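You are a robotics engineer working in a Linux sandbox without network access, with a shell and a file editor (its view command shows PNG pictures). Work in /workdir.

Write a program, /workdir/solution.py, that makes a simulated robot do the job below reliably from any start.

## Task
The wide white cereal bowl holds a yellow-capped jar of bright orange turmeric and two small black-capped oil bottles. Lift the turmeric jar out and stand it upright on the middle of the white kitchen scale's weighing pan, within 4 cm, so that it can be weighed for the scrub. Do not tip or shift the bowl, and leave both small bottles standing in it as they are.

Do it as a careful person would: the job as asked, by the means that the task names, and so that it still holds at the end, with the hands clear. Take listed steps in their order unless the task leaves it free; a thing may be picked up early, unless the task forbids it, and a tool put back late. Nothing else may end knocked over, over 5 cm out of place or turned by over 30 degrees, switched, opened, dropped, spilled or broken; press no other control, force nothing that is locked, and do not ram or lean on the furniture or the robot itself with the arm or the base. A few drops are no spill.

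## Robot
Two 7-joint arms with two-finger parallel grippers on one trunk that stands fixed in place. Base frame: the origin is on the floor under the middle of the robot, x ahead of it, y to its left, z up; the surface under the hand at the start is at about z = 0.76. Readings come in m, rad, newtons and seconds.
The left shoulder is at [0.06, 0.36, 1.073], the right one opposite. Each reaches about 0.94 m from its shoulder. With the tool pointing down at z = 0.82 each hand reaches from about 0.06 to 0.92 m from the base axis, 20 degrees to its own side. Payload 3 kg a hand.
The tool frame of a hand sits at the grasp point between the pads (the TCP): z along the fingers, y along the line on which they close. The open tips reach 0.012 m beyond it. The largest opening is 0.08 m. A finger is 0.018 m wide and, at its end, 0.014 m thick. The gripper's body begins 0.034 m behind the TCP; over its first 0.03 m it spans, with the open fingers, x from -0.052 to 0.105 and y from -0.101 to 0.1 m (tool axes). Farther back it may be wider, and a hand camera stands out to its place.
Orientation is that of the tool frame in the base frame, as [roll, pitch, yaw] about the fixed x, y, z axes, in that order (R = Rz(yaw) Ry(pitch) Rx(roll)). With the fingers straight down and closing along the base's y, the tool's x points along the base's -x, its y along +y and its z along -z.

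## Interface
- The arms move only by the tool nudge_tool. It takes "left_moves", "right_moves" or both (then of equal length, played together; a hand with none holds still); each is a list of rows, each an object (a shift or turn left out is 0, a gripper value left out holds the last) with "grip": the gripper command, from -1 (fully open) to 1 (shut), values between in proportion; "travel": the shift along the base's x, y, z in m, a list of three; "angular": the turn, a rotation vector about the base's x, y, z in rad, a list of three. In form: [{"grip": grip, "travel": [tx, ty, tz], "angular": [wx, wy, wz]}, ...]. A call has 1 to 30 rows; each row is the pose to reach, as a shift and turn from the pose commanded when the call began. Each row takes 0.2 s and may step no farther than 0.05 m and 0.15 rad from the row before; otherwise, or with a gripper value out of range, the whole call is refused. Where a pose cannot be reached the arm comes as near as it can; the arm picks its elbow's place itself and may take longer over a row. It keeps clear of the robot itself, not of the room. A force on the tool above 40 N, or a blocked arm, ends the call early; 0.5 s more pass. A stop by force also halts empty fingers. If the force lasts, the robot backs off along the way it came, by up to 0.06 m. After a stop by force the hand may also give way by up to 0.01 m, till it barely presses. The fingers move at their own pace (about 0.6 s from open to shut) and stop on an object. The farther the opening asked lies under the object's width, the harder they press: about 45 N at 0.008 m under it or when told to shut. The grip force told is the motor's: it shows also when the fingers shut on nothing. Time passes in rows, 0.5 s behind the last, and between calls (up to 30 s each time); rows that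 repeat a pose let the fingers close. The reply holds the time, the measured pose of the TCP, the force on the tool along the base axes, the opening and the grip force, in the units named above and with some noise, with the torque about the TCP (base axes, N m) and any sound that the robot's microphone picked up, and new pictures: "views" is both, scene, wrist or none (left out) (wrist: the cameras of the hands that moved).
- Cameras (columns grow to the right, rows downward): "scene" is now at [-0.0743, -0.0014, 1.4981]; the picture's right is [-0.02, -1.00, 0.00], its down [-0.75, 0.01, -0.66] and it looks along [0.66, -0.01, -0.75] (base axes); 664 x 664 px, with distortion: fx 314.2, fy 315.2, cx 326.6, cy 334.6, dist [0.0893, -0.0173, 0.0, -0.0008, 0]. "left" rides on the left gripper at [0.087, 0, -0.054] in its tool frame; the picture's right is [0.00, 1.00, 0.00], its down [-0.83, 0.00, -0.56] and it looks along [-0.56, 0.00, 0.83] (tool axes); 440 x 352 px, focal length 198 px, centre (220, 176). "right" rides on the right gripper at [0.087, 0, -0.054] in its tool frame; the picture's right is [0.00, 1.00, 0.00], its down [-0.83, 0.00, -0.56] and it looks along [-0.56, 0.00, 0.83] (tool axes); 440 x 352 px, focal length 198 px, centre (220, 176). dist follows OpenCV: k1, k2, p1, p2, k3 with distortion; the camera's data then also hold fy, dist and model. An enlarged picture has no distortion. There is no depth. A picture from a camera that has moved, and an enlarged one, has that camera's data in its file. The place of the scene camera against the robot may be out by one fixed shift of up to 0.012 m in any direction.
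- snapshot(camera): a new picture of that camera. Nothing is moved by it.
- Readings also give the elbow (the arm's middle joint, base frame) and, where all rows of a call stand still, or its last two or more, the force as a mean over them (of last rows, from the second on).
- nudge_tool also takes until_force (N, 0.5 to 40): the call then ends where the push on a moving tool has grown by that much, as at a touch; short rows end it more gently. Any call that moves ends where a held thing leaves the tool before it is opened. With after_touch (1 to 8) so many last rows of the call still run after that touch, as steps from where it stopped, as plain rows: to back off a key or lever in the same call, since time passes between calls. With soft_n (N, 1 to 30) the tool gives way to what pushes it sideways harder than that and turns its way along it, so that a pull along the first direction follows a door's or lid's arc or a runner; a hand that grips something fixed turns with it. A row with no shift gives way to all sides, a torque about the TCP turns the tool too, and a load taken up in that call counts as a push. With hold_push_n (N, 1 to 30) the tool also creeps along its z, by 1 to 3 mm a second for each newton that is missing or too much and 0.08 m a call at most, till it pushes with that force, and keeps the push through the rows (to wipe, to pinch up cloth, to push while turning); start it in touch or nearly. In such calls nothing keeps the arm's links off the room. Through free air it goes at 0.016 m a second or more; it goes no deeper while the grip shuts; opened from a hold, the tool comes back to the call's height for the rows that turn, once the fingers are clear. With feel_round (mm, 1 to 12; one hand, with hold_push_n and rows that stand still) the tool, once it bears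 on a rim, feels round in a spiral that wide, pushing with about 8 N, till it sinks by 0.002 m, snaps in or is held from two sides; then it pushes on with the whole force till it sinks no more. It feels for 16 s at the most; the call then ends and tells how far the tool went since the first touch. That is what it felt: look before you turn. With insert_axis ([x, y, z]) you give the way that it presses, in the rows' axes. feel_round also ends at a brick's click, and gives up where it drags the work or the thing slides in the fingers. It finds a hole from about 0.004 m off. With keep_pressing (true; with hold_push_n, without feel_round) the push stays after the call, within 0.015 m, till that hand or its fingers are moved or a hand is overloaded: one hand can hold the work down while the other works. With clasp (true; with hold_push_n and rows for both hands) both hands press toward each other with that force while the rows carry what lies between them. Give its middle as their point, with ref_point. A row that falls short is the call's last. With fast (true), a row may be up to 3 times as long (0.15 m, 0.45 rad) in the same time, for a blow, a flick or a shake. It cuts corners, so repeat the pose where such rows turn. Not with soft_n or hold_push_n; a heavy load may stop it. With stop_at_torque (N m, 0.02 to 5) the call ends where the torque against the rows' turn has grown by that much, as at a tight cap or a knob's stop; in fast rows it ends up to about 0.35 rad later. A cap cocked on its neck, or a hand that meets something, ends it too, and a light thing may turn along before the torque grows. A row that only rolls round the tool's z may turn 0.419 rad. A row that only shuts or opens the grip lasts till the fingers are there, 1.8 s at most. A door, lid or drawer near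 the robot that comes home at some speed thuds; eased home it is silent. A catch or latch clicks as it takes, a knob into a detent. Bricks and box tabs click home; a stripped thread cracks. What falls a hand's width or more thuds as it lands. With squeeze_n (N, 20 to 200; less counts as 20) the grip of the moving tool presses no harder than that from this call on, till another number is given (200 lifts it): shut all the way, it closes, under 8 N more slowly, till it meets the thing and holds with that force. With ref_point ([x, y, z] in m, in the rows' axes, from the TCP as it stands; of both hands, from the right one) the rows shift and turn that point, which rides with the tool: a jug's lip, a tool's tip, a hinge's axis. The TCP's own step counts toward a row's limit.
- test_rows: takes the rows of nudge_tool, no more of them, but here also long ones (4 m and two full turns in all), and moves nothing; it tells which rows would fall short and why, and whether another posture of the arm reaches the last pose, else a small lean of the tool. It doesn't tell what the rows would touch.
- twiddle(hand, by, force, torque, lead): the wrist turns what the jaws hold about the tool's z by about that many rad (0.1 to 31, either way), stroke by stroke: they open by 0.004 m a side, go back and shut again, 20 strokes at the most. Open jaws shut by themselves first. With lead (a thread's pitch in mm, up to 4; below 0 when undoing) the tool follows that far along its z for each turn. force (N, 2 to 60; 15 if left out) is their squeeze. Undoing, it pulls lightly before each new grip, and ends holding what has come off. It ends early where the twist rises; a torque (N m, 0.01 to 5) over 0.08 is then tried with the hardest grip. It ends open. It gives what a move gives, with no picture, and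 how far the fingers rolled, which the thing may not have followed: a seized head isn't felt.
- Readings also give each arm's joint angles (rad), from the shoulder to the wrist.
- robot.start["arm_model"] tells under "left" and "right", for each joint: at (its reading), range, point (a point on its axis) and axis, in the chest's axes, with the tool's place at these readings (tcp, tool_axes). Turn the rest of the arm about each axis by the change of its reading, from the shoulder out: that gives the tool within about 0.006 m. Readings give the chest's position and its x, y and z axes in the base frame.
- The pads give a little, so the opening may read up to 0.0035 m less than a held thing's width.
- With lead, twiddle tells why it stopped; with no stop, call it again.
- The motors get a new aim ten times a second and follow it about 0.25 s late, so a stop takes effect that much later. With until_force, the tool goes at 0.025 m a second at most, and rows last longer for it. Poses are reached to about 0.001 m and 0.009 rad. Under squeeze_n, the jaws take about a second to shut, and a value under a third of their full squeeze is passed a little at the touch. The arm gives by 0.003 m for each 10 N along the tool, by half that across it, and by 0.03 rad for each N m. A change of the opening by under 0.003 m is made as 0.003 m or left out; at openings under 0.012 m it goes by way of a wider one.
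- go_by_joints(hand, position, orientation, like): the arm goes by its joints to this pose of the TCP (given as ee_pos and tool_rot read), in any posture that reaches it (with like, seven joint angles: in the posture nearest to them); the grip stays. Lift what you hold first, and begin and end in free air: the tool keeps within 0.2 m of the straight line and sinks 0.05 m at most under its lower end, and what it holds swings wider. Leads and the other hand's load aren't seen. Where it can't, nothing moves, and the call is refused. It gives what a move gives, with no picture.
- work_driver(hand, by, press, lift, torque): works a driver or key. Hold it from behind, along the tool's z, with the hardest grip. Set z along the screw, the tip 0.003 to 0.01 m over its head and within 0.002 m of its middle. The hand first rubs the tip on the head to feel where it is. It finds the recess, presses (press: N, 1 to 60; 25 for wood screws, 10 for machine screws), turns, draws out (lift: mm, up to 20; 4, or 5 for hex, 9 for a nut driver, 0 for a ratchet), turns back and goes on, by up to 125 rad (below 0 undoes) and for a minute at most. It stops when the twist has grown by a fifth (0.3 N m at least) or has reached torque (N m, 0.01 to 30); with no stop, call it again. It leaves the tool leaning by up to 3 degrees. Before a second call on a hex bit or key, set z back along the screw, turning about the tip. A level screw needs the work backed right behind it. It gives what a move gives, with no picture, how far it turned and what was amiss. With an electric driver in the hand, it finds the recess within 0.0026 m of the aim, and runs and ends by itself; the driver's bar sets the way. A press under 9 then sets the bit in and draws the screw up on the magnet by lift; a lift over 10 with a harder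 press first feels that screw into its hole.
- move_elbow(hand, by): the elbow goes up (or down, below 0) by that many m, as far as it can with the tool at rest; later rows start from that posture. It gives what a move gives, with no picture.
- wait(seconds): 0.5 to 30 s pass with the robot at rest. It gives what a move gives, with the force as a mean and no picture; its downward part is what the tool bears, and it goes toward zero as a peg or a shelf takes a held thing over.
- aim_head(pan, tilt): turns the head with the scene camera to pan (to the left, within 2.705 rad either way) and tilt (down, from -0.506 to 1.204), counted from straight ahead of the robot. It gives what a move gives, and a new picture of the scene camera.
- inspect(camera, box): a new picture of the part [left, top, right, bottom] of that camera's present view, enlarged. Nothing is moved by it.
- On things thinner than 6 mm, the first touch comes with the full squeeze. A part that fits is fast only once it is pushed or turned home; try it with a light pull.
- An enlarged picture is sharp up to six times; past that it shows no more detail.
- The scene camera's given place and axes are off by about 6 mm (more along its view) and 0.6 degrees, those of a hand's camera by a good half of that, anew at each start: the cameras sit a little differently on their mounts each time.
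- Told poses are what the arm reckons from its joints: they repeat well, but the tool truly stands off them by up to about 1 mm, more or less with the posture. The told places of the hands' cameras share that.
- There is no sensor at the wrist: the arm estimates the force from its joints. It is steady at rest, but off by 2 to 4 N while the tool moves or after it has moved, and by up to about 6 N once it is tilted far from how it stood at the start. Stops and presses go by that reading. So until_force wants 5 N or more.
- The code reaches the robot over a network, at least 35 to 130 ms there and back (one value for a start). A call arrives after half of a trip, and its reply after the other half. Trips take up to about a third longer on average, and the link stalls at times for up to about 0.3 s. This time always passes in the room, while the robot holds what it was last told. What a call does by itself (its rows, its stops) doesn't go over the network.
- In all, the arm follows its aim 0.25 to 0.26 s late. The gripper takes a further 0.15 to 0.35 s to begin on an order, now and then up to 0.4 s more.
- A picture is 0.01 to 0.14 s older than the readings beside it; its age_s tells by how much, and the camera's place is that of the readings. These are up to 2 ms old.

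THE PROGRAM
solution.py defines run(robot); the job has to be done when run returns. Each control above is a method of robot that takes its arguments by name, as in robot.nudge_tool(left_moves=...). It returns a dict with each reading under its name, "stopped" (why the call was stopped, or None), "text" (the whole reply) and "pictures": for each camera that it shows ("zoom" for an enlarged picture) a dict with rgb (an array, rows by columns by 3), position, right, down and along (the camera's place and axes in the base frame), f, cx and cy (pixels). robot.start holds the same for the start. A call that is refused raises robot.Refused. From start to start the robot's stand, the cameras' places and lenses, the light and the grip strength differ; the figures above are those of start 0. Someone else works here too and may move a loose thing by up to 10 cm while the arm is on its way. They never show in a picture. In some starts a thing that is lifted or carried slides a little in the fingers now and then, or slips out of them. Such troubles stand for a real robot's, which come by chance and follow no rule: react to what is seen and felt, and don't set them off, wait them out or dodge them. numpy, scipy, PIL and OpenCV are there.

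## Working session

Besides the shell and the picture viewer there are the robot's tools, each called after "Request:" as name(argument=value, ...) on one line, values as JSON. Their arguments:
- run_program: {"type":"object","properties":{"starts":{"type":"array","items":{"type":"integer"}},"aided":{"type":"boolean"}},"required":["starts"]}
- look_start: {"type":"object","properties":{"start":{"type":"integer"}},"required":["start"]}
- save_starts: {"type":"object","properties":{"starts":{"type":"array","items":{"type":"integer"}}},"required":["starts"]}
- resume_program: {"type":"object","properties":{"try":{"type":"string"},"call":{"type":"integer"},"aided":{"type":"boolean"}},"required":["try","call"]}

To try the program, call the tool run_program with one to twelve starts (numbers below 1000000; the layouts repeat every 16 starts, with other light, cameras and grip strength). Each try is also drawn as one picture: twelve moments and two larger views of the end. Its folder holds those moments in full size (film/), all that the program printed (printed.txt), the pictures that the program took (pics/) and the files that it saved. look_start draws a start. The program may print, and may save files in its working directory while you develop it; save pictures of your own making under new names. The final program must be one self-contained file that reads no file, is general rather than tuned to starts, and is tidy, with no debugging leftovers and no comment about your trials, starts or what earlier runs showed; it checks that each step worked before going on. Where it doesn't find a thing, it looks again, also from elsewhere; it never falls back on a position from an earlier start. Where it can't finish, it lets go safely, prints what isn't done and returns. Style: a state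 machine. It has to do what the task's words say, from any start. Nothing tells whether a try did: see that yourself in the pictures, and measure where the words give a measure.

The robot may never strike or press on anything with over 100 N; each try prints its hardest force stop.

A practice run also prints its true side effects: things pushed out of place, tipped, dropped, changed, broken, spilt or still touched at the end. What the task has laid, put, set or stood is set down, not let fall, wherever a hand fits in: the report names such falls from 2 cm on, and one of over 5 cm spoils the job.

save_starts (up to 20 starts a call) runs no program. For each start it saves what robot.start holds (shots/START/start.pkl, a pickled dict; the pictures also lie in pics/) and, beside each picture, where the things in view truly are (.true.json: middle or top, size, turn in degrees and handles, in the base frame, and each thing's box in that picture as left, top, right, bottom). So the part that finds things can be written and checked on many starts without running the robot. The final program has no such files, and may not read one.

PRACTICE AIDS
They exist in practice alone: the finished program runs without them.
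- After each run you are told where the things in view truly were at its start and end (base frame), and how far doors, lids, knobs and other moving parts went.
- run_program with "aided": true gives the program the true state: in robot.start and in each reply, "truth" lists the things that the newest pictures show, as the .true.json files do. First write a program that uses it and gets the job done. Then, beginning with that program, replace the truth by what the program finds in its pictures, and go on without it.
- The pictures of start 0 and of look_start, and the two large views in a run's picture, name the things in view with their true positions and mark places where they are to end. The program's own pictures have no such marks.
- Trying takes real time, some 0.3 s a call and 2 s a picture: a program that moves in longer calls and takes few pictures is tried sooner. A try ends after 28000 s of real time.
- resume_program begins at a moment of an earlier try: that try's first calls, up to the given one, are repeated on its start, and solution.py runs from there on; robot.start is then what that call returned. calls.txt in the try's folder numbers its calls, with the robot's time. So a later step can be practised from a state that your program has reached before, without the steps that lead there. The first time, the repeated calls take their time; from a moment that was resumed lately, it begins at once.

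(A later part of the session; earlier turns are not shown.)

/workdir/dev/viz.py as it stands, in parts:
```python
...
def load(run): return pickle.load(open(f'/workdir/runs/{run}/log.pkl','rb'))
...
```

```bash
cd /workdir && ls shots | wc -l && ls shots/100 shots/100/pics && cat dev/t6.py dev/t8.py dev/t11.py dev/t10.py dev/mkset.py dev/pics.py
```

```text
96
shots/100:
pics
start.pkl

shots/100/pics:
000_left.json
000_left.png
000_left.true.json
000_right.json
000_right.png
000_right.true.json
000_scene.json
000_scene.png
000_scene.true.json
from viz import *
import glob,time
def norm(L): return [x if isinstance(x,tuple) else ('?',{},x) for x in L]
def true_jar(r):
    T=r.get('truth',[]); j=[t for t in T if t['name']=='turmeric jar']
    if not j: return None
    c=np.array(j[0]['centre']); lids=[np.array(t['centre']) for t in T if t['name']=='lid' and abs(length(np.array(t['centre'])-c)-0.044)<0.002 and t['size'][0]>0.03]
    if not lids: return None
    return Jar(lids[0],unit(lids[0]-c))
if __name__=='__main__':
  for run in sys.argv[1:]:
    L=norm(load(run)); errs=[]
    for i,(n,kw,r) in enumerate(L):
        if 'right' not in (r.get('pictures') or {}): continue
        P=pose_at(L,i); w=[x[2]['right_width'] for x in L[i::-1] if 'right_width' in x[2]][0]
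        pic=r['pictures']['right']
        if w>0.079:
            e=camera_mount_error(View(pic),P)
            if e is not None: errs.append(e)
        v=View(pic,P.turn.apply(np.median(errs,axis=0)) if errs else 0)
        tj=true_jar(r)
        if tj is None: continue
        t=time.time(); j=find_jar(v); t=time.time()-t
        j1,s1=fit_jar(v,Jar(tj.cap+[0.003,-0.003,0.003],UP if tj.tilt<0.3 else tj.axis))
        print(run,i,'w%.3f d%.2f tilt %2.0f'%(w,length(v.position-tj.cap),np.degrees(tj.tilt)),'| fit',np.round((j1.cap-tj.cap)*1000),'%2.0f s %.2f'%(np.degrees(angle_between(j1.axis,tj.axis)),s1),'| find',None if j is None else (np.round((j.cap-tj.cap)*1000),round(np.degrees(angle_between(j.axis,tj.axis)))),'%.2fs'%t)
# scale scores: true and best false
from viz import *
import main, inspect, glob, os
from multiprocessing import Pool
cv2.setNumThreads(1)
src=inspect.getsource(main.find_scale)
def variant(edits):
    s=src
    for a,b in edits:
        assert a in s,a
        s=s.replace(a,b)
    a=s.index('        if scores.max() > best_score')
    s=s[:a]+'        yaw=yaws[scores.argmax()]; ALL.append((scores.max(),*(button - turned(BUTTON_AT, yaw))))\n    return ALL\n'
    s=s.replace('    step = 0.0015','    step = 0.0015; ALL=[]')
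    ns=dict(vars(main)); exec(s,ns); return ns['find_scale']
G='greenness = np.clip((2 * green - red - blue) / (green + 0.3), -0.05, 0.2)'
V={'now':variant([])}
if G in src: V.update({
 'close':variant([(G,G+'; k=max(1,round(0.006*view.pixels_per_metre(at_height(around,PAN_Z))))|1; greenness=cv2.morphologyEx(cv2.GaussianBlur(greenness,(0,0),0.6),cv2.MORPH_CLOSE,np.ones((k,k)))')]),
 'blur':variant([('cv2.split(view.rgb)','cv2.split(cv2.GaussianBlur(view.rgb,(0,0),1.5))'),('green + 0.3','green + 0.1')]),
 'blur1':variant([('cv2.split(view.rgb)','cv2.split(cv2.GaussianBlur(view.rgb,(0,0),1.0))'),('green + 0.3','green + 0.15')]),
 'blurboth':variant([('cv2.split(view.rgb)','cv2.split(cv2.GaussianBlur(view.rgb,(0,0),1.2))'),('green + 0.3','green + 0.15'),('likeness(view.log_brightness,','likeness(np.log(green+0.05),'),('-0.25 * on_d','-0.4 * on_d')]),
})
def score(v,pan,around,reach):
    out=[]
    for f in V.values():
        A=np.array(f(v,around,reach)).reshape(-1,3); d=np.linalg.norm(A[:,1:]-pan[:2],axis=1)
        t=A[d<0.04]; 
        out.append((t[:,0].max(initial=0),A[d>=0.04,0].max(initial=0),1000*d[d<0.04][t[:,0].argmax()] if len(t) else 0))
    return out
def one(d):
    if 'shots' in d:
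        import json
        st=pickle.load(open(d+'/start.pkl','rb')); T=sum([(lambda x:x if isinstance(x,list) else x.get('things',[]))(json.load(open(f))) for f in glob.glob(d+'/pics/*.true.json')],[])
        p=[t for t in T if t['name']=='kitchen scale pan'][0]; pan=np.array(p.get('top',p.get('centre')))
        return [('start',d[-8:],score(View(st['pictures']['right']),pan,WORK_MIDDLE,0.42))]
    L=load(os.path.basename(d)); out=[]
    for i,(n,kw,r) in enumerate(L[:60]):
        if i<3 or 'right' not in (r.get('pictures') or {}): continue
        p=true_thing(L,i,'kitchen scale pan'); pan=np.array(p.get('top',p.get('centre'))); v=view_at(L,i); P=pose_at(L,i)
        j=np.array(true_thing(L,i,'turmeric jar')['centre'])
        if length((v.position-pan)[:2])<0.11: kind='verify' if P.place[2]>0.95 else 'aim' if j[2]>0.835 else 'down'
        elif P.place[2]>0.95: kind='frombowl'
        else: continue
        out.append((kind,(d[-12:],i),score(v,pan,pan,0.25)))
    return out
if __name__=='__main__':
    R=sum(Pool().map(one,glob.glob('/workdir/shots/*')+sum([glob.glob(f'/workdir/runs/{p}*') for p in sys.argv[1:]],[])),[])
    for kind in('start','frombowl','aim','down','verify'):
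        A=np.array([r[2] for r in R if r[0]==kind])
        for k,n in enumerate(V): print(kind,len(A),n,'true',np.percentile(A[:,k,0],[0,5,50]).round(2),'false',np.percentile(A[:,k,1],[50,95,100]).round(2),'mm',np.percentile(A[:,k,2],[50,100]).round(0))
from viz import *
import glob,os
from multiprocessing import Pool
cv2.setNumThreads(1)
def one(d):
    run=os.path.basename(d); L=load(run); out=[]
    for i,(n,kw,r) in enumerate(L):
        if n!='snapshot' or kw['camera']!='right' or abs(r['pictures']['right']['position'][2]-LOOKING_HEIGHT)>0.02: continue
        if [x[2]['right_width'] for x in L[i::-1] if 'right_width' in x[2]][0]<0.07: continue
        T=r.get('truth',[]); j=[t for t in T if t['name']=='turmeric jar']; lids=[np.array(t['centre']) for t in T if t['name']=='lid']
        if not j or not lids: continue
        c=np.array(j[0]['centre']); cap=min(lids,key=lambda l:abs(length(l-c)-0.0445)+0.03*abs(np.radians(j[0]['tilt'])-angle_between(l-c,UP)))
        if abs(length(cap-c)-0.0445)>0.003: continue
        v=view_at(L,i)
        if apart(v.position,cap)>0.12: continue
        f=find_jar(v)
        out.append((run,i,j[0]['tilt'],*((1000*apart(f.cap,cap),1000*(f.cap[2]-cap[2]),np.degrees(angle_between(f.axis,cap-c)),fit_jar(v,f)[1]) if f else (99,99,99,0))))
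    return out
if __name__=='__main__':
    ds=[d for d in sorted(glob.glob('/workdir/runs/0*')) if int(os.path.basename(d)[:3])>=10 and os.path.exists(d+'/log.pkl')]
    R=sum(Pool(4).map(one,ds),[]); A=np.array([r[2:] for r in R])
    for lo,hi in((0,15),(15,70),(70,180)):
        a=A[(A[:,0]>=lo)&(A[:,0]<hi)]; print(lo,hi,len(a)); print(np.percentile(a,[0,50,95,100],axis=0))
    for r in R:
        if r[5]>14 or r[3]>5: print(r[:3],np.round(r[3:],2))
from viz import *
import itertools
from multiprocessing import Pool
cv2.setNumThreads(1)
S=pickle.load(open('/tmp/bowlset.pkl','rb'))
P=list(itertools.product([(0.35,0.7),(0.6,0.8),(0.75,)],[(0.75,1.2),(0.8,1.05),(0.85,1.1),(0.85,1.2)],[0.15,0.3],[1,2],[0,1,2]))
def one(s):
    run,i,pic,sh,c,bs,caps=s
    view=View(pic,sh); bowl=find_bowl(view,c)
    if bowl is None or max(b['tilt'] for b in bs)>60: return None
    off=grid(0.06,0.001).reshape(-1,2); places=bowl[:2]+off[np.linalg.norm(off,axis=1)<0.06]
    C={}
    def ring(share):
        if share not in C: C[share]=view.sample(view.log_brightness, places[:, None] + share*BOTTLE_CAP_RADIUS*circle(20), BOTTLE_TOP_Z)
        return C[share]
    D=[]
    for b,cap in zip(bs,caps):
        ray=cap+0.004*unit(cap-b['centre'])-view.position; app=view.position+ray*(BOTTLE_TOP_Z-view.position[2])/ray[2]
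        D.append(np.linalg.norm(places-app[:2],axis=1))
    med=np.median(view.log_brightness[::4, ::4]); res=[]
    for ins,(a,b),cl,w,u in P:
        inside=np.hstack([ring(x) for x in ins])
        sc=med-inside.mean(axis=1)-u*ring(ins[-1]).std(axis=1)+w*np.clip((ring(b)-ring(a))/cl,-1,1).mean(axis=1)
        t=min(sc[d<0.006].max() if (d<0.006).any() else 9 for d in D); f=sc[np.minimum(*D)>0.018].max()
        res.append((t,f))
    return res
if __name__=='__main__':
    R=Pool(8).map(one,S); names=[s[:2] for s,r in zip(S,R) if r]; R=np.array([r for r in R if r])
    sc=[((R[:,k,0].min()-R[:,k,1].max())/np.median(R[:,k,0]),k) for k in range(len(P))]
    for m,k in sorted(sc)[::-1][:12]:
        print(P[k],round(m,3),'true',np.percentile(R[:,k,0],[0,2,50]),'false',np.percentile(R[:,k,1],[50,98,100]),'minmargin',(R[:,k,0]-R[:,k,1]).min().round(2),names[R[:,k,0].argmin()],names[R[:,k,1].argmax()])
from t9 import *
S=[]
for d in sorted(glob.glob('/workdir/runs/0*')):
    run=os.path.basename(d)
    if int(run[:3])<10 or not os.path.exists(d+'/log.pkl'): continue
    L,idx=bowl_views(run)
    for i in idx:
        v=view_at(L,i); T=L[i][2]['truth']
        bs=[t for t in T if 'oil bottle' in t['name']]; lids=[np.array(t['centre']) for t in T if t['name']=='lid']
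        if len(bs)<2: continue
        caps=[min(lids,key=lambda l:abs(length(l-b['centre'])-0.0343)+abs(np.radians(b['tilt'])-angle_between(l-b['centre'],UP))*0.03) for b in bs]
        S.append((run,i,v.picture,v.position-v.picture['position'],np.array(true_thing(L,i,'cereal bowl')['centre']),bs,caps))
pickle.dump(S,open('/tmp/bowlset.pkl','wb')); print(len(S))
from viz import *
import json,glob,os
def pic(path):
    p=json.load(open(path[:-4]+'.json')); p['rgb']=cv2.imread(path)[...,::-1].copy(); return p
if __name__=='__main__':
    fs=sorted(glob.glob(f'/workdir/runs/{sys.argv[1]}/pics/*right.png'))[int(sys.argv[2]):int(sys.argv[3])]; ims=[]
    for f in fs:
        im=cv2.imread(f); cv2.putText(im,os.path.basename(f),(3,14),0,0.5,(255,0,0),1); ims.append(im)
    while len(ims)%3: ims.append(0*im)
    cv2.imwrite('m.png',np.vstack([np.hstack(ims[k:k+3]) for k in range(0,len(ims),3)]))
```

Request:
save_starts(starts=[1000,1001,1002,1003,1004,1005,1006,1007,1008,1009,1010,1011,1012,1013,1014,1015,1016,1017,1018,1019])

```text
shots/1000: start.pkl, pics/000_scene.true.json, pics/000_right.true.json, pics/000_left.true.json
shots/1001: start.pkl, pics/000_scene.true.json, pics/000_right.true.json, pics/000_left.true.json
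shots/1002: start.pkl, pics/000_scene.true.json, pics/000_right.true.json, pics/000_left.true.json
shots/1003: start.pkl, pics/000_scene.true.json, pics/000_right.true.json, pics/000_left.true.json
shots/1004: start.pkl, pics/000_scene.true.json, pics/000_right.true.json, pics/000_left.true.json
shots/1005: start.pkl, pics/000_scene.true.json, pics/000_right.true.json, pics/000_left.true.json
shots/1006: start.pkl, pics/000_scene.true.json, pics/000_right.true.json, pics/000_left.true.json
shots/1007: start.pkl, pics/000_scene.true.json, pics/000_right.true.json, pics/000_left.true.json
shots/1008: start.pkl, pics/000_scene.true.json, pics/000_right.true.json, pics/000_left.true.json
shots/1009: start.pkl, pics/000_scene.true.json, pics/000_right.true.json, pics/000_left.true.json
shots/1010: start.pkl, pics/000_scene.true.json, pics/000_right.true.json, pics/000_left.true.json
shots/1011: start.pkl, pics/000_scene.true.json, pics/000_right.true.json, pics/000_left.true.json
shots/1012: start.pkl, pics/000_scene.true.json, pics/000_right.true.json, pics/000_left.true.json
shots/1013: start.pkl, pics/000_scene.true.json, pics/000_right.true.json, pics/000_left.true.json
shots/1014: start.pkl, pics/000_scene.true.json, pics/000_right.true.json, pics/000_left.true.json
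shots/1015: start.pkl, pics/000_scene.true.json, pics/000_right.true.json, pics/000_left.true.json
shots/1016: start.pkl, pics/000_scene.true.json, pics/000_right.true.json, pics/000_left.true.json
shots/1017: start.pkl, pics/000_scene.true.json, pics/000_right.true.json, pics/000_left.true.json
shots/1018: start.pkl, pics/000_scene.true.json, pics/000_right.true.json, pics/000_left.true.json
shots/1019: start.pkl, pics/000_scene.true.json, pics/000_right.true.json, pics/000_left.true.json
```

```bash
cd /workdir/dev && cat viz.py && python - <<'E'
import json
print(json.dumps(json.load(open('/workdir/shots/100/pics/000_left.true.json')))[:1500])
E
cat > cast.py <<'E'
from viz import *
import glob,os
R=[]
for d in sorted(glob.glob('/workdir/shots/*'),key=lambda d:int(os.path.basename(d))):
    st=pickle.load(open(d+'/start.pkl','rb'))
    for c in('left','right','scene'):
        rgb=np.asarray(st['pictures'][c]['rgb'],np.float32)/255
        s=rgb[::4,::4].reshape(-1,3); hi,lo=s.max(1),s.min(1)
        g=s[(hi>0.3)&(hi<0.97)&(lo>0.5*hi)]
        k=np.median(g/g.mean(1,keepdims=True),0)
        R.append((int(os.path.basename(d)),c,k,k.min()/k.max(),len(g)/len(s),np.median(hi),(hi>=0.97).mean()))
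for c in('left','right','scene'):
    r=[x for x in R if x[1]==c]
    print(c,'ratio',np.percentile([x[3] for x in r],[0,2,10,50,100]).round(2),'share',np.percentile([x[4] for x in r],[0,2,50]).round(2),'median hi',np.percentile([x[5] for x in r],[0,2,50,98,100]).round(2),'clipped',np.percentile([x[6] for x in r],[50,90,98,100]).round(2))
    for x in sorted(r,key=lambda x:x[3])[:7]: print('  ',x[0],x[2].round(2),round(x[3],2))
E
python cast.py
```

```text
import sys, pickle
sys.path.insert(0,'/workdir/dev')
from main import *
np.set_printoptions(precision=3,suppress=True)
def load(run): return pickle.load(open(f'/workdir/runs/{run}/log.pkl','rb'))
def draw(view,jars,scale=3,crop=None):
    im=cv2.resize(np.asarray(view.picture['rgb'],np.uint8)[...,::-1].copy(),None,fx=scale,fy=scale,interpolation=cv2.INTER_CUBIC)
    cols=[(255,0,0),(0,200,0),(255,0,255),(0,0,255),(255,255,0)]
    for j,c in zip(jars,cols):
        for o in jar_outlines(view,j):
            cv2.polylines(im,[np.round((o+0.5)*scale-0.5).astype(np.int32)],True,c,1)
    if crop is not None:
        p=((view.project(crop[0])+0.5)*scale).astype(int); r=crop[1]*scale
        im=cv2.getRectSubPix(im,(2*r,2*r),(float(p[0]),float(p[1])))
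    return im
def true_thing(L,i,name):
    for n,kw,r in L[i::-1]:
        for t in r.get('truth',[]):
            if t['name']==name: return t
def pose_at(L,i,side='right'):
    for n,kw,r in L[i::-1]:
        if f'{side}_ee_pos' in r: return Pose(np.array(r[f'{side}_ee_pos']),Rotation.from_euler('xyz',r[f'{side}_tool_rot']))
def view_at(L,i):
    errs=[]
    for k,(n,kw,r) in enumerate(L[:i+1]):
        if 'right' in (r.get('pictures') or {}) and k>2 and [x[2]['right_width'] for x in L[k::-1] if 'right_width' in x[2]][0]>0.079:
            e=camera_mount_error(View(r['pictures']['right']),pose_at(L,k))
            if e is not None: errs.append(e)
    return View(L[i][2]['pictures']['right'],pose_at(L,i).turn.apply(np.median(errs,axis=0)) if errs else 0)
{"time_s": 0.0, "things": [{"name": "turmeric jar", "centre": [0.48, 0.133, 0.82], "size": [0.043, 0.043, 0.1], "yaw": -90.0, "tilt": 3, "foot_top_z": [0.769, 0.871], "box": [110, 61, 157, 108]}, {"name": "kitchen scale pan", "top": [0.693, -0.125, 0.778], "size": [0.146, 0.14], "yaw": -90.0}, {"name": "cereal bowl", "centre": [0.48, 0.15, 0.794], "size": [0.15, 0.148, 0.068], "yaw": -90.0, "tilt": 0, "foot_top_z": [0.76, 0.828], "box": [73, 0, 210, 146]}, {"name": "lavender oil bottle", "centre": [0.489, 0.168, 0.809], "size": [0.032, 0.032, 0.08], "yaw": -87.0, "tilt": 1, "foot_top_z": [0.769, 0.849], "box": [153, 73, 184, 105]}, {"name": "tea tree oil bottle", "centre": [0.458, 0.162, 0.812], "size": [0.032, 0.032, 0.08], "yaw": -95.0, "tilt": 1, "foot_top_z": [0.771, 0.852], "box": [143, 45, 176, 78]}, {"name": "lid", "centre": [0.481, 0.136, 0.864], "size": [0.039, 0.039, 0.018], "yaw": -90.0, "tilt": 3, "foot_top_z": [0.854, 0.874], "box": [95, 70, 142, 114]}, {"name": "lid", "centre": [0.489, 0.168, 0.843], "size":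 [0.024, 0.024, 0.018], "yaw": -87.0, "tilt": 1, "foot_top_z": [0.834, 0.853], "box": [146, 84, 171, 109]}, {"name": "lid", "centre": [0.458, 0.163, 0.846], "size": [0.024, 0.024, 0.018], "yaw": -95.0, "tilt": 1, "foot_top_z": [0.837, 0.855], "box": [133, 51, 161, 78]}, {"name": "kitchen scale tare button", "centre": [0.589, -0.18, 0.779], "handles": [[0.589, -0.18, 0.781]], "moves": "slides", "axis": [0.0, 0.0, -1.0], "now": -0.0, "shut_open": [0.0, 0.002]},
left ratio [0.83 0.9  0.94 0.98 1.  ] share [0.37 0.48 0.9 ] median hi [0.59 0.67 0.81 0.97 1.  ] clipped [0.04 0.24 0.49 0.59]
   1015 [1.1  0.98 0.92] 0.83
   1013 [0.94 1.   1.06] 0.89
   26 [1.06 0.99 0.95] 0.9
   90 [0.94 1.01 1.05] 0.9
   28 [1.04 0.99 0.96] 0.92
   17 [1.05 0.99 0.97] 0.92
   91 [1.04 1.   0.96] 0.93
right ratio [0.7  0.89 0.92 0.96 1.  ] share [0.65 0.73 0.91] median hi [0.54 0.55 0.68 0.82 0.86] clipped [0.   0.1  0.24 0.34]
   100 [1.21 0.95 0.85] 0.7
   85 [1.07 0.99 0.94] 0.88
   73 [0.95 0.99 1.06] 0.89
   44 [0.94 1.   1.05] 0.9
   1013 [1.06 0.98 0.96] 0.91
   14 [1.05 1.   0.95] 0.91
   47 [1.05 0.99 0.96] 0.91
scene ratio [0.88 0.89 0.93 0.96 1.  ] share [0.62 0.68 0.85] median hi [0.49 0.54 0.7  0.84 0.89] clipped [0.01 0.14 0.21 0.27]
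   80 [1.07 0.99 0.94] 0.88
   79 [1.06 0.99 0.94] 0.89
   77 [1.06 0.99 0.95] 0.89
   23 [1.05 1.   0.94] 0.9
   24 [1.05 0.99 0.95] 0.9
   1006 [1.05 0.99 0.96] 0.91
   36 [1.05 0.99 0.96] 0.91
```

Request:
save_starts(starts=[1020,1021,1022,1023,1024,1025,1026,1027,1028,1029,1030,1031,1032,1033,1034,1035,1036,1037,1038,1039])

```text
shots/1020: start.pkl, pics/000_scene.true.json, pics/000_right.true.json, pics/000_left.true.json
shots/1021: start.pkl, pics/000_scene.true.json, pics/000_right.true.json, pics/000_left.true.json
shots/1022: start.pkl, pics/000_scene.true.json, pics/000_right.true.json, pics/000_left.true.json
shots/1023: start.pkl, pics/000_scene.true.json, pics/000_right.true.json, pics/000_left.true.json
shots/1024: start.pkl, pics/000_scene.true.json, pics/000_right.true.json, pics/000_left.true.json
shots/1025: start.pkl, pics/000_scene.true.json, pics/000_right.true.json, pics/000_left.true.json
shots/1026: start.pkl, pics/000_scene.true.json, pics/000_right.true.json, pics/000_left.true.json
shots/1027: start.pkl, pics/000_scene.true.json, pics/000_right.true.json, pics/000_left.true.json
shots/1028: start.pkl, pics/000_scene.true.json, pics/000_right.true.json, pics/000_left.true.json
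shots/1029: start.pkl, pics/000_scene.true.json, pics/000_right.true.json, pics/000_left.true.json
shots/1030: start.pkl, pics/000_scene.true.json, pics/000_right.true.json, pics/000_left.true.json
shots/1031: start.pkl, pics/000_scene.true.json, pics/000_right.true.json, pics/000_left.true.json
shots/1032: start.pkl, pics/000_scene.true.json, pics/000_right.true.json, pics/000_left.true.json
shots/1033: start.pkl, pics/000_scene.true.json, pics/000_right.true.json, pics/000_left.true.json
shots/1034: start.pkl, pics/000_scene.true.json, pics/000_right.true.json, pics/000_left.true.json
shots/1035: start.pkl, pics/000_scene.true.json, pics/000_right.true.json, pics/000_left.true.json
shots/1036: start.pkl, pics/000_scene.true.json, pics/000_right.true.json, pics/000_left.true.json
shots/1037: start.pkl, pics/000_scene.true.json, pics/000_right.true.json, pics/000_left.true.json
shots/1038: start.pkl, pics/000_scene.true.json, pics/000_right.true.json, pics/000_left.true.json
shots/1039: start.pkl, pics/000_scene.true.json, pics/000_right.true.json, pics/000_left.true.json
```

Request:
save_starts(starts=[1040,1041,1042,1043,1044,1045,1046,1047,1048,1049,1050,1051,1052,1053,1054,1055,1056,1057,1058,1059])

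```text
shots/1040: start.pkl, pics/000_scene.true.json, pics/000_right.true.json, pics/000_left.true.json
shots/1041: start.pkl, pics/000_scene.true.json, pics/000_right.true.json, pics/000_left.true.json
shots/1042: start.pkl, pics/000_scene.true.json, pics/000_right.true.json, pics/000_left.true.json
shots/1043: start.pkl, pics/000_scene.true.json, pics/000_right.true.json, pics/000_left.true.json
shots/1044: start.pkl, pics/000_scene.true.json, pics/000_right.true.json, pics/000_left.true.json
shots/1045: start.pkl, pics/000_scene.true.json, pics/000_right.true.json, pics/000_left.true.json
shots/1046: start.pkl, pics/000_scene.true.json, pics/000_right.true.json, pics/000_left.true.json
shots/1047: start.pkl, pics/000_scene.true.json, pics/000_right.true.json, pics/000_left.true.json
shots/1048: start.pkl, pics/000_scene.true.json, pics/000_right.true.json, pics/000_left.true.json
shots/1049: start.pkl, pics/000_scene.true.json, pics/000_right.true.json, pics/000_left.true.json
shots/1050: start.pkl, pics/000_scene.true.json, pics/000_right.true.json, pics/000_left.true.json
shots/1051: start.pkl, pics/000_scene.true.json, pics/000_right.true.json, pics/000_left.true.json
shots/1052: start.pkl, pics/000_scene.true.json, pics/000_right.true.json, pics/000_left.true.json
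shots/1053: start.pkl, pics/000_scene.true.json, pics/000_right.true.json, pics/000_left.true.json
shots/1054: start.pkl, pics/000_scene.true.json, pics/000_right.true.json, pics/000_left.true.json
shots/1055: start.pkl, pics/000_scene.true.json, pics/000_right.true.json, pics/000_left.true.json
shots/1056: start.pkl, pics/000_scene.true.json, pics/000_right.true.json, pics/000_left.true.json
shots/1057: start.pkl, pics/000_scene.true.json, pics/000_right.true.json, pics/000_left.true.json
shots/1058: start.pkl, pics/000_scene.true.json, pics/000_right.true.json, pics/000_left.true.json
shots/1059: start.pkl, pics/000_scene.true.json, pics/000_right.true.json, pics/000_left.true.json
```

Request:
save_starts(starts=[1060,1061,1062,1063,1064,1065,1066,1067,1068,1069,1070,1071,1072,1073,1074,1075,1076,1077,1078,1079])

```text
shots/1060: start.pkl, pics/000_scene.true.json, pics/000_right.true.json, pics/000_left.true.json
shots/1061: start.pkl, pics/000_scene.true.json, pics/000_right.true.json, pics/000_left.true.json
shots/1062: start.pkl, pics/000_scene.true.json, pics/000_right.true.json, pics/000_left.true.json
shots/1063: start.pkl, pics/000_scene.true.json, pics/000_right.true.json, pics/000_left.true.json
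shots/1064: start.pkl, pics/000_scene.true.json, pics/000_right.true.json, pics/000_left.true.json
shots/1065: start.pkl, pics/000_scene.true.json, pics/000_right.true.json, pics/000_left.true.json
shots/1066: start.pkl, pics/000_scene.true.json, pics/000_right.true.json, pics/000_left.true.json
shots/1067: start.pkl, pics/000_scene.true.json, pics/000_right.true.json, pics/000_left.true.json
shots/1068: start.pkl, pics/000_scene.true.json, pics/000_right.true.json, pics/000_left.true.json
shots/1069: start.pkl, pics/000_scene.true.json, pics/000_right.true.json, pics/000_left.true.json
shots/1070: start.pkl, pics/000_scene.true.json, pics/000_right.true.json, pics/000_left.true.json
shots/1071: start.pkl, pics/000_scene.true.json, pics/000_right.true.json, pics/000_left.true.json
shots/1072: start.pkl, pics/000_scene.true.json, pics/000_right.true.json, pics/000_left.true.json
shots/1073: start.pkl, pics/000_scene.true.json, pics/000_right.true.json, pics/000_left.true.json
shots/1074: start.pkl, pics/000_scene.true.json, pics/000_right.true.json, pics/000_left.true.json
shots/1075: start.pkl, pics/000_scene.true.json, pics/000_right.true.json, pics/000_left.true.json
shots/1076: start.pkl, pics/000_scene.true.json, pics/000_right.true.json, pics/000_left.true.json
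shots/1077: start.pkl, pics/000_scene.true.json, pics/000_right.true.json, pics/000_left.true.json
shots/1078: start.pkl, pics/000_scene.true.json, pics/000_right.true.json, pics/000_left.true.json
shots/1079: start.pkl, pics/000_scene.true.json, pics/000_right.true.json, pics/000_left.true.json
```

Request:
save_starts(starts=[1080,1081,1082,1083,1084,1085,1086,1087,1088,1089,1090,1091,1092,1093,1094,1095,1096,1097,1098,1099])

```text
shots/1080: start.pkl, pics/000_scene.true.json, pics/000_right.true.json, pics/000_left.true.json
shots/1081: start.pkl, pics/000_scene.true.json, pics/000_right.true.json, pics/000_left.true.json
shots/1082: start.pkl, pics/000_scene.true.json, pics/000_right.true.json, pics/000_left.true.json
shots/1083: start.pkl, pics/000_scene.true.json, pics/000_right.true.json, pics/000_left.true.json
shots/1084: start.pkl, pics/000_scene.true.json, pics/000_right.true.json, pics/000_left.true.json
shots/1085: start.pkl, pics/000_scene.true.json, pics/000_right.true.json, pics/000_left.true.json
shots/1086: start.pkl, pics/000_scene.true.json, pics/000_right.true.json, pics/000_left.true.json
shots/1087: start.pkl, pics/000_scene.true.json, pics/000_right.true.json, pics/000_left.true.json
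shots/1088: start.pkl, pics/000_scene.true.json, pics/000_right.true.json, pics/000_left.true.json
shots/1089: start.pkl, pics/000_scene.true.json, pics/000_right.true.json, pics/000_left.true.json
shots/1090: start.pkl, pics/000_scene.true.json, pics/000_right.true.json, pics/000_left.true.json
shots/1091: start.pkl, pics/000_scene.true.json, pics/000_right.true.json, pics/000_left.true.json
shots/1092: start.pkl, pics/000_scene.true.json, pics/000_right.true.json, pics/000_left.true.json
shots/1093: start.pkl, pics/000_scene.true.json, pics/000_right.true.json, pics/000_left.true.json
shots/1094: start.pkl, pics/000_scene.true.json, pics/000_right.true.json, pics/000_left.true.json
shots/1095: start.pkl, pics/000_scene.true.json, pics/000_right.true.json, pics/000_left.true.json
shots/1096: start.pkl, pics/000_scene.true.json, pics/000_right.true.json, pics/000_left.true.json
shots/1097: start.pkl, pics/000_scene.true.json, pics/000_right.true.json, pics/000_left.true.json
shots/1098: start.pkl, pics/000_scene.true.json, pics/000_right.true.json, pics/000_left.true.json
shots/1099: start.pkl, pics/000_scene.true.json, pics/000_right.true.json, pics/000_left.true.json
```

Request:
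save_starts(starts=[1100,1101,1102,1103,1104,1105,1106,1107,1108,1109,1110,1111,1112,1113,1114,1115,1116,1117,1118,1119])

```text
shots/1100: start.pkl, pics/000_scene.true.json, pics/000_right.true.json, pics/000_left.true.json
shots/1101: start.pkl, pics/000_scene.true.json, pics/000_right.true.json, pics/000_left.true.json
shots/1102: start.pkl, pics/000_scene.true.json, pics/000_right.true.json, pics/000_left.true.json
shots/1103: start.pkl, pics/000_scene.true.json, pics/000_right.true.json, pics/000_left.true.json
shots/1104: start.pkl, pics/000_scene.true.json, pics/000_right.true.json, pics/000_left.true.json
shots/1105: start.pkl, pics/000_scene.true.json, pics/000_right.true.json, pics/000_left.true.json
shots/1106: start.pkl, pics/000_scene.true.json, pics/000_right.true.json, pics/000_left.true.json
shots/1107: start.pkl, pics/000_scene.true.json, pics/000_right.true.json, pics/000_left.true.json
shots/1108: start.pkl, pics/000_scene.true.json, pics/000_right.true.json, pics/000_left.true.json
shots/1109: start.pkl, pics/000_scene.true.json, pics/000_right.true.json, pics/000_left.true.json
shots/1110: start.pkl, pics/000_scene.true.json, pics/000_right.true.json, pics/000_left.true.json
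shots/1111: start.pkl, pics/000_scene.true.json, pics/000_right.true.json, pics/000_left.true.json
shots/1112: start.pkl, pics/000_scene.true.json, pics/000_right.true.json, pics/000_left.true.json
shots/1113: start.pkl, pics/000_scene.true.json, pics/000_right.true.json, pics/000_left.true.json
shots/1114: start.pkl, pics/000_scene.true.json, pics/000_right.true.json, pics/000_left.true.json
shots/1115: start.pkl, pics/000_scene.true.json, pics/000_right.true.json, pics/000_left.true.json
shots/1116: start.pkl, pics/000_scene.true.json, pics/000_right.true.json, pics/000_left.true.json
shots/1117: start.pkl, pics/000_scene.true.json, pics/000_right.true.json, pics/000_left.true.json
shots/1118: start.pkl, pics/000_scene.true.json, pics/000_right.true.json, pics/000_left.true.json
shots/1119: start.pkl, pics/000_scene.true.json, pics/000_right.true.json, pics/000_left.true.json
```

Request:
save_starts(starts=[1120,1121,1122,1123,1124,1125,1126,1127,1128,1129,1130,1131,1132,1133,1134,1135,1136,1137,1138,1139])

```text
shots/1120: start.pkl, pics/000_scene.true.json, pics/000_right.true.json, pics/000_left.true.json
shots/1121: start.pkl, pics/000_scene.true.json, pics/000_right.true.json, pics/000_left.true.json
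shots/1122: start.pkl, pics/000_scene.true.json, pics/000_right.true.json, pics/000_left.true.json
shots/1123: start.pkl, pics/000_scene.true.json, pics/000_right.true.json, pics/000_left.true.json
shots/1124: start.pkl, pics/000_scene.true.json, pics/000_right.true.json, pics/000_left.true.json
shots/1125: start.pkl, pics/000_scene.true.json, pics/000_right.true.json, pics/000_left.true.json
shots/1126: start.pkl, pics/000_scene.true.json, pics/000_right.true.json, pics/000_left.true.json
shots/1127: start.pkl, pics/000_scene.true.json, pics/000_right.true.json, pics/000_left.true.json
shots/1128: start.pkl, pics/000_scene.true.json, pics/000_right.true.json, pics/000_left.true.json
shots/1129: start.pkl, pics/000_scene.true.json, pics/000_right.true.json, pics/000_left.true.json
shots/1130: start.pkl, pics/000_scene.true.json, pics/000_right.true.json, pics/000_left.true.json
shots/1131: start.pkl, pics/000_scene.true.json, pics/000_right.true.json, pics/000_left.true.json
shots/1132: start.pkl, pics/000_scene.true.json, pics/000_right.true.json, pics/000_left.true.json
shots/1133: start.pkl, pics/000_scene.true.json, pics/000_right.true.json, pics/000_left.true.json
shots/1134: start.pkl, pics/000_scene.true.json, pics/000_right.true.json, pics/000_left.true.json
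shots/1135: start.pkl, pics/000_scene.true.json, pics/000_right.true.json, pics/000_left.true.json
shots/1136: start.pkl, pics/000_scene.true.json, pics/000_right.true.json, pics/000_left.true.json
shots/1137: start.pkl, pics/000_scene.true.json, pics/000_right.true.json, pics/000_left.true.json
shots/1138: start.pkl, pics/000_scene.true.json, pics/000_right.true.json, pics/000_left.true.json
shots/1139: start.pkl, pics/000_scene.true.json, pics/000_right.true.json, pics/000_left.true.json
```

Request:
save_starts(starts=[1140,1141,1142,1143,1144,1145,1146,1147,1148,1149,1150,1151,1152,1153,1154,1155,1156,1157,1158,1159])

```text
shots/1140: start.pkl, pics/000_scene.true.json, pics/000_right.true.json, pics/000_left.true.json
shots/1141: start.pkl, pics/000_scene.true.json, pics/000_right.true.json, pics/000_left.true.json
shots/1142: start.pkl, pics/000_scene.true.json, pics/000_right.true.json, pics/000_left.true.json
shots/1143: start.pkl, pics/000_scene.true.json, pics/000_right.true.json, pics/000_left.true.json
shots/1144: start.pkl, pics/000_scene.true.json, pics/000_right.true.json, pics/000_left.true.json
shots/1145: start.pkl, pics/000_scene.true.json, pics/000_right.true.json, pics/000_left.true.json
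shots/1146: start.pkl, pics/000_scene.true.json, pics/000_right.true.json, pics/000_left.true.json
shots/1147: start.pkl, pics/000_scene.true.json, pics/000_right.true.json, pics/000_left.true.json
shots/1148: start.pkl, pics/000_scene.true.json, pics/000_right.true.json, pics/000_left.true.json
shots/1149: start.pkl, pics/000_scene.true.json, pics/000_right.true.json, pics/000_left.true.json
shots/1150: start.pkl, pics/000_scene.true.json, pics/000_right.true.json, pics/000_left.true.json
shots/1151: start.pkl, pics/000_scene.true.json, pics/000_right.true.json, pics/000_left.true.json
shots/1152: start.pkl, pics/000_scene.true.json, pics/000_right.true.json, pics/000_left.true.json
shots/1153: start.pkl, pics/000_scene.true.json, pics/000_right.true.json, pics/000_left.true.json
shots/1154: start.pkl, pics/000_scene.true.json, pics/000_right.true.json, pics/000_left.true.json
shots/1155: start.pkl, pics/000_scene.true.json, pics/000_right.true.json, pics/000_left.true.json
shots/1156: start.pkl, pics/000_scene.true.json, pics/000_right.true.json, pics/000_left.true.json
shots/1157: start.pkl, pics/000_scene.true.json, pics/000_right.true.json, pics/000_left.true.json
shots/1158: start.pkl, pics/000_scene.true.json, pics/000_right.true.json, pics/000_left.true.json
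shots/1159: start.pkl, pics/000_scene.true.json, pics/000_right.true.json, pics/000_left.true.json
```

Request:
save_starts(starts=[1160,1161,1162,1163,1164,1165,1166,1167,1168,1169,1170,1171,1172,1173,1174,1175,1176,1177,1178,1179])

```text
shots/1160: start.pkl, pics/000_scene.true.json, pics/000_right.true.json, pics/000_left.true.json
shots/1161: start.pkl, pics/000_scene.true.json, pics/000_right.true.json, pics/000_left.true.json
shots/1162: start.pkl, pics/000_scene.true.json, pics/000_right.true.json, pics/000_left.true.json
shots/1163: start.pkl, pics/000_scene.true.json, pics/000_right.true.json, pics/000_left.true.json
shots/1164: start.pkl, pics/000_scene.true.json, pics/000_right.true.json, pics/000_left.true.json
shots/1165: start.pkl, pics/000_scene.true.json, pics/000_right.true.json, pics/000_left.true.json
shots/1166: start.pkl, pics/000_scene.true.json, pics/000_right.true.json, pics/000_left.true.json
shots/1167: start.pkl, pics/000_scene.true.json, pics/000_right.true.json, pics/000_left.true.json
shots/1168: start.pkl, pics/000_scene.true.json, pics/000_right.true.json, pics/000_left.true.json
shots/1169: start.pkl, pics/000_scene.true.json, pics/000_right.true.json, pics/000_left.true.json
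shots/1170: start.pkl, pics/000_scene.true.json, pics/000_right.true.json, pics/000_left.true.json
shots/1171: start.pkl, pics/000_scene.true.json, pics/000_right.true.json, pics/000_left.true.json
shots/1172: start.pkl, pics/000_scene.true.json, pics/000_right.true.json, pics/000_left.true.json
shots/1173: start.pkl, pics/000_scene.true.json, pics/000_right.true.json, pics/000_left.true.json
shots/1174: start.pkl, pics/000_scene.true.json, pics/000_right.true.json, pics/000_left.true.json
shots/1175: start.pkl, pics/000_scene.true.json, pics/000_right.true.json, pics/000_left.true.json
shots/1176: start.pkl, pics/000_scene.true.json, pics/000_right.true.json, pics/000_left.true.json
shots/1177: start.pkl, pics/000_scene.true.json, pics/000_right.true.json, pics/000_left.true.json
shots/1178: start.pkl, pics/000_scene.true.json, pics/000_right.true.json, pics/000_left.true.json
shots/1179: start.pkl, pics/000_scene.true.json, pics/000_right.true.json, pics/000_left.true.json
```

Request:
save_starts(starts=[1180,1181,1182,1183,1184,1185,1186,1187,1188,1189,1190,1191,1192,1193,1194,1195,1196,1197,1198,1199])

```text
shots/1180: start.pkl, pics/000_scene.true.json, pics/000_right.true.json, pics/000_left.true.json
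shots/1181: start.pkl, pics/000_scene.true.json, pics/000_right.true.json, pics/000_left.true.json
shots/1182: start.pkl, pics/000_scene.true.json, pics/000_right.true.json, pics/000_left.true.json
shots/1183: start.pkl, pics/000_scene.true.json, pics/000_right.true.json, pics/000_left.true.json
shots/1184: start.pkl, pics/000_scene.true.json, pics/000_right.true.json, pics/000_left.true.json
shots/1185: start.pkl, pics/000_scene.true.json, pics/000_right.true.json, pics/000_left.true.json
shots/1186: start.pkl, pics/000_scene.true.json, pics/000_right.true.json, pics/000_left.true.json
shots/1187: start.pkl, pics/000_scene.true.json, pics/000_right.true.json, pics/000_left.true.json
shots/1188: start.pkl, pics/000_scene.true.json, pics/000_right.true.json, pics/000_left.true.json
shots/1189: start.pkl, pics/000_scene.true.json, pics/000_right.true.json, pics/000_left.true.json
shots/1190: start.pkl, pics/000_scene.true.json, pics/000_right.true.json, pics/000_left.true.json
shots/1191: start.pkl, pics/000_scene.true.json, pics/000_right.true.json, pics/000_left.true.json
shots/1192: start.pkl, pics/000_scene.true.json, pics/000_right.true.json, pics/000_left.true.json
shots/1193: start.pkl, pics/000_scene.true.json, pics/000_right.true.json, pics/000_left.true.json
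shots/1194: start.pkl, pics/000_scene.true.json, pics/000_right.true.json, pics/000_left.true.json
shots/1195: start.pkl, pics/000_scene.true.json, pics/000_right.true.json, pics/000_left.true.json
shots/1196: start.pkl, pics/000_scene.true.json, pics/000_right.true.json, pics/000_left.true.json
shots/1197: start.pkl, pics/000_scene.true.json, pics/000_right.true.json, pics/000_left.true.json
shots/1198: start.pkl, pics/000_scene.true.json, pics/000_right.true.json, pics/000_left.true.json
shots/1199: start.pkl, pics/000_scene.true.json, pics/000_right.true.json, pics/000_left.true.json
```

```bash
cd /workdir/dev && python cast.py
```

```text
left ratio [0.76 0.89 0.93 0.97 1.  ] share [0.19 0.56 0.92] median hi [0.53 0.65 0.79 0.95 1.  ] clipped [0.03 0.2  0.4  0.79]
   1071 [1.16 0.97 0.87] 0.76
   1015 [1.1  0.98 0.92] 0.83
   1061 [1.08 0.99 0.93] 0.86
   1139 [1.07 0.99 0.94] 0.88
   1140 [0.92 1.03 1.05] 0.88
   1040 [1.06 0.99 0.95] 0.89
   1013 [0.94 1.   1.06] 0.89
right ratio [0.7  0.88 0.91 0.96 1.  ] share [0.61 0.69 0.91] median hi [0.43 0.52 0.67 0.84 0.89] clipped [0.   0.15 0.29 0.37]
   100 [1.21 0.95 0.85] 0.7
   1073 [1.11 0.98 0.91] 0.83
   1143 [1.09 0.99 0.92] 0.85
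   1196 [1.09 0.99 0.92] 0.85
   1188 [1.09 0.98 0.93] 0.86
   1081 [0.93 1.01 1.06] 0.87
   1133 [1.07 0.99 0.94] 0.88
scene ratio [0.84 0.88 0.92 0.96 1.  ] share [0.33 0.66 0.83] median hi [0.49 0.54 0.7  0.84 0.99] clipped [0.02 0.13 0.21 0.53]
   1100 [1.09 0.98 0.92] 0.84
   1190 [1.09 0.99 0.92] 0.85
   1137 [1.08 0.99 0.93] 0.86
   1117 [1.08 0.99 0.93] 0.86
   1175 [1.08 0.98 0.93] 0.86
   1170 [1.07 0.99 0.93] 0.87
   1067 [0.93 1.02 1.05] 0.88
```

```bash
cd /workdir/dev && cat > ext.py <<'E'
from viz import *
import glob,os
R=[]
for d in sorted(glob.glob('/workdir/shots/*'),key=lambda d:int(os.path.basename(d))):
    st=pickle.load(open(d+'/start.pkl','rb'))
    for c in('left','right'):
        im=np.asarray(st['pictures'][c]['rgb'],np.uint8); rgb=im.astype(np.float32)/255
        s=rgb[::4,::4].reshape(-1,3); hi,lo=s.max(1),s.min(1)
        g=s[(hi>0.3)&(hi<0.97)&(lo>0.5*hi)]
        k=np.median(g/g.mean(1,keepdims=True),0)
        G=rgb[...,1]; noise=np.median(np.abs(G-cv2.blur(G,(3,3)))[G<0.97])
        a=np.abs(cv2.Sobel(cv2.GaussianBlur(G,(0,0),0.5),-1,1,0))[230:]; b=np.abs(cv2.Sobel(cv2.GaussianBlur(G,(0,0),2.5),-1,1,0))[230:]
        R.append(dict(n=os.path.basename(d)+c[0],im=im,cast=k.min()/k.max(),br=np.median(rgb.mean(2)),clip=(lo>=0.97).mean(),noise=noise*255,sharp=np.percentile(a,99.5)/np.percentile(b,99.5)))
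for k in('cast','br','clip','noise','sharp'): print(k,np.percentile([r[k] for r in R],[0,1,5,50,95,99,100]))
rows=[]
for k,sg in(('cast',1),('br',1),('clip',-1),('noise',-1),('sharp',1)):
    row=[]
    for r in sorted(R,key=lambda r:sg*r[k])[:4]:
        im=r['im'][...,::-1].copy(); cv2.putText(im,'%s %s %.2f'%(r['n'],k,r[k]),(3,340),0,0.6,(255,0,255),2); row.append(im)
    rows.append(np.hstack(row))
cv2.imwrite('m.png',np.vstack(rows))
E
python ext.py
```

```text
cast [0.701 0.858 0.907 0.966 0.993 0.997 1.   ]
br [0.422 0.495 0.55  0.699 0.844 0.922 0.996]
clip [0.    0.    0.    0.    0.182 0.267 0.639]
noise [0.444 0.444 0.556 0.778 1.444 1.667 2.222]
sharp [1.709 1.776 1.899 2.313 2.765 2.918 2.987]
```

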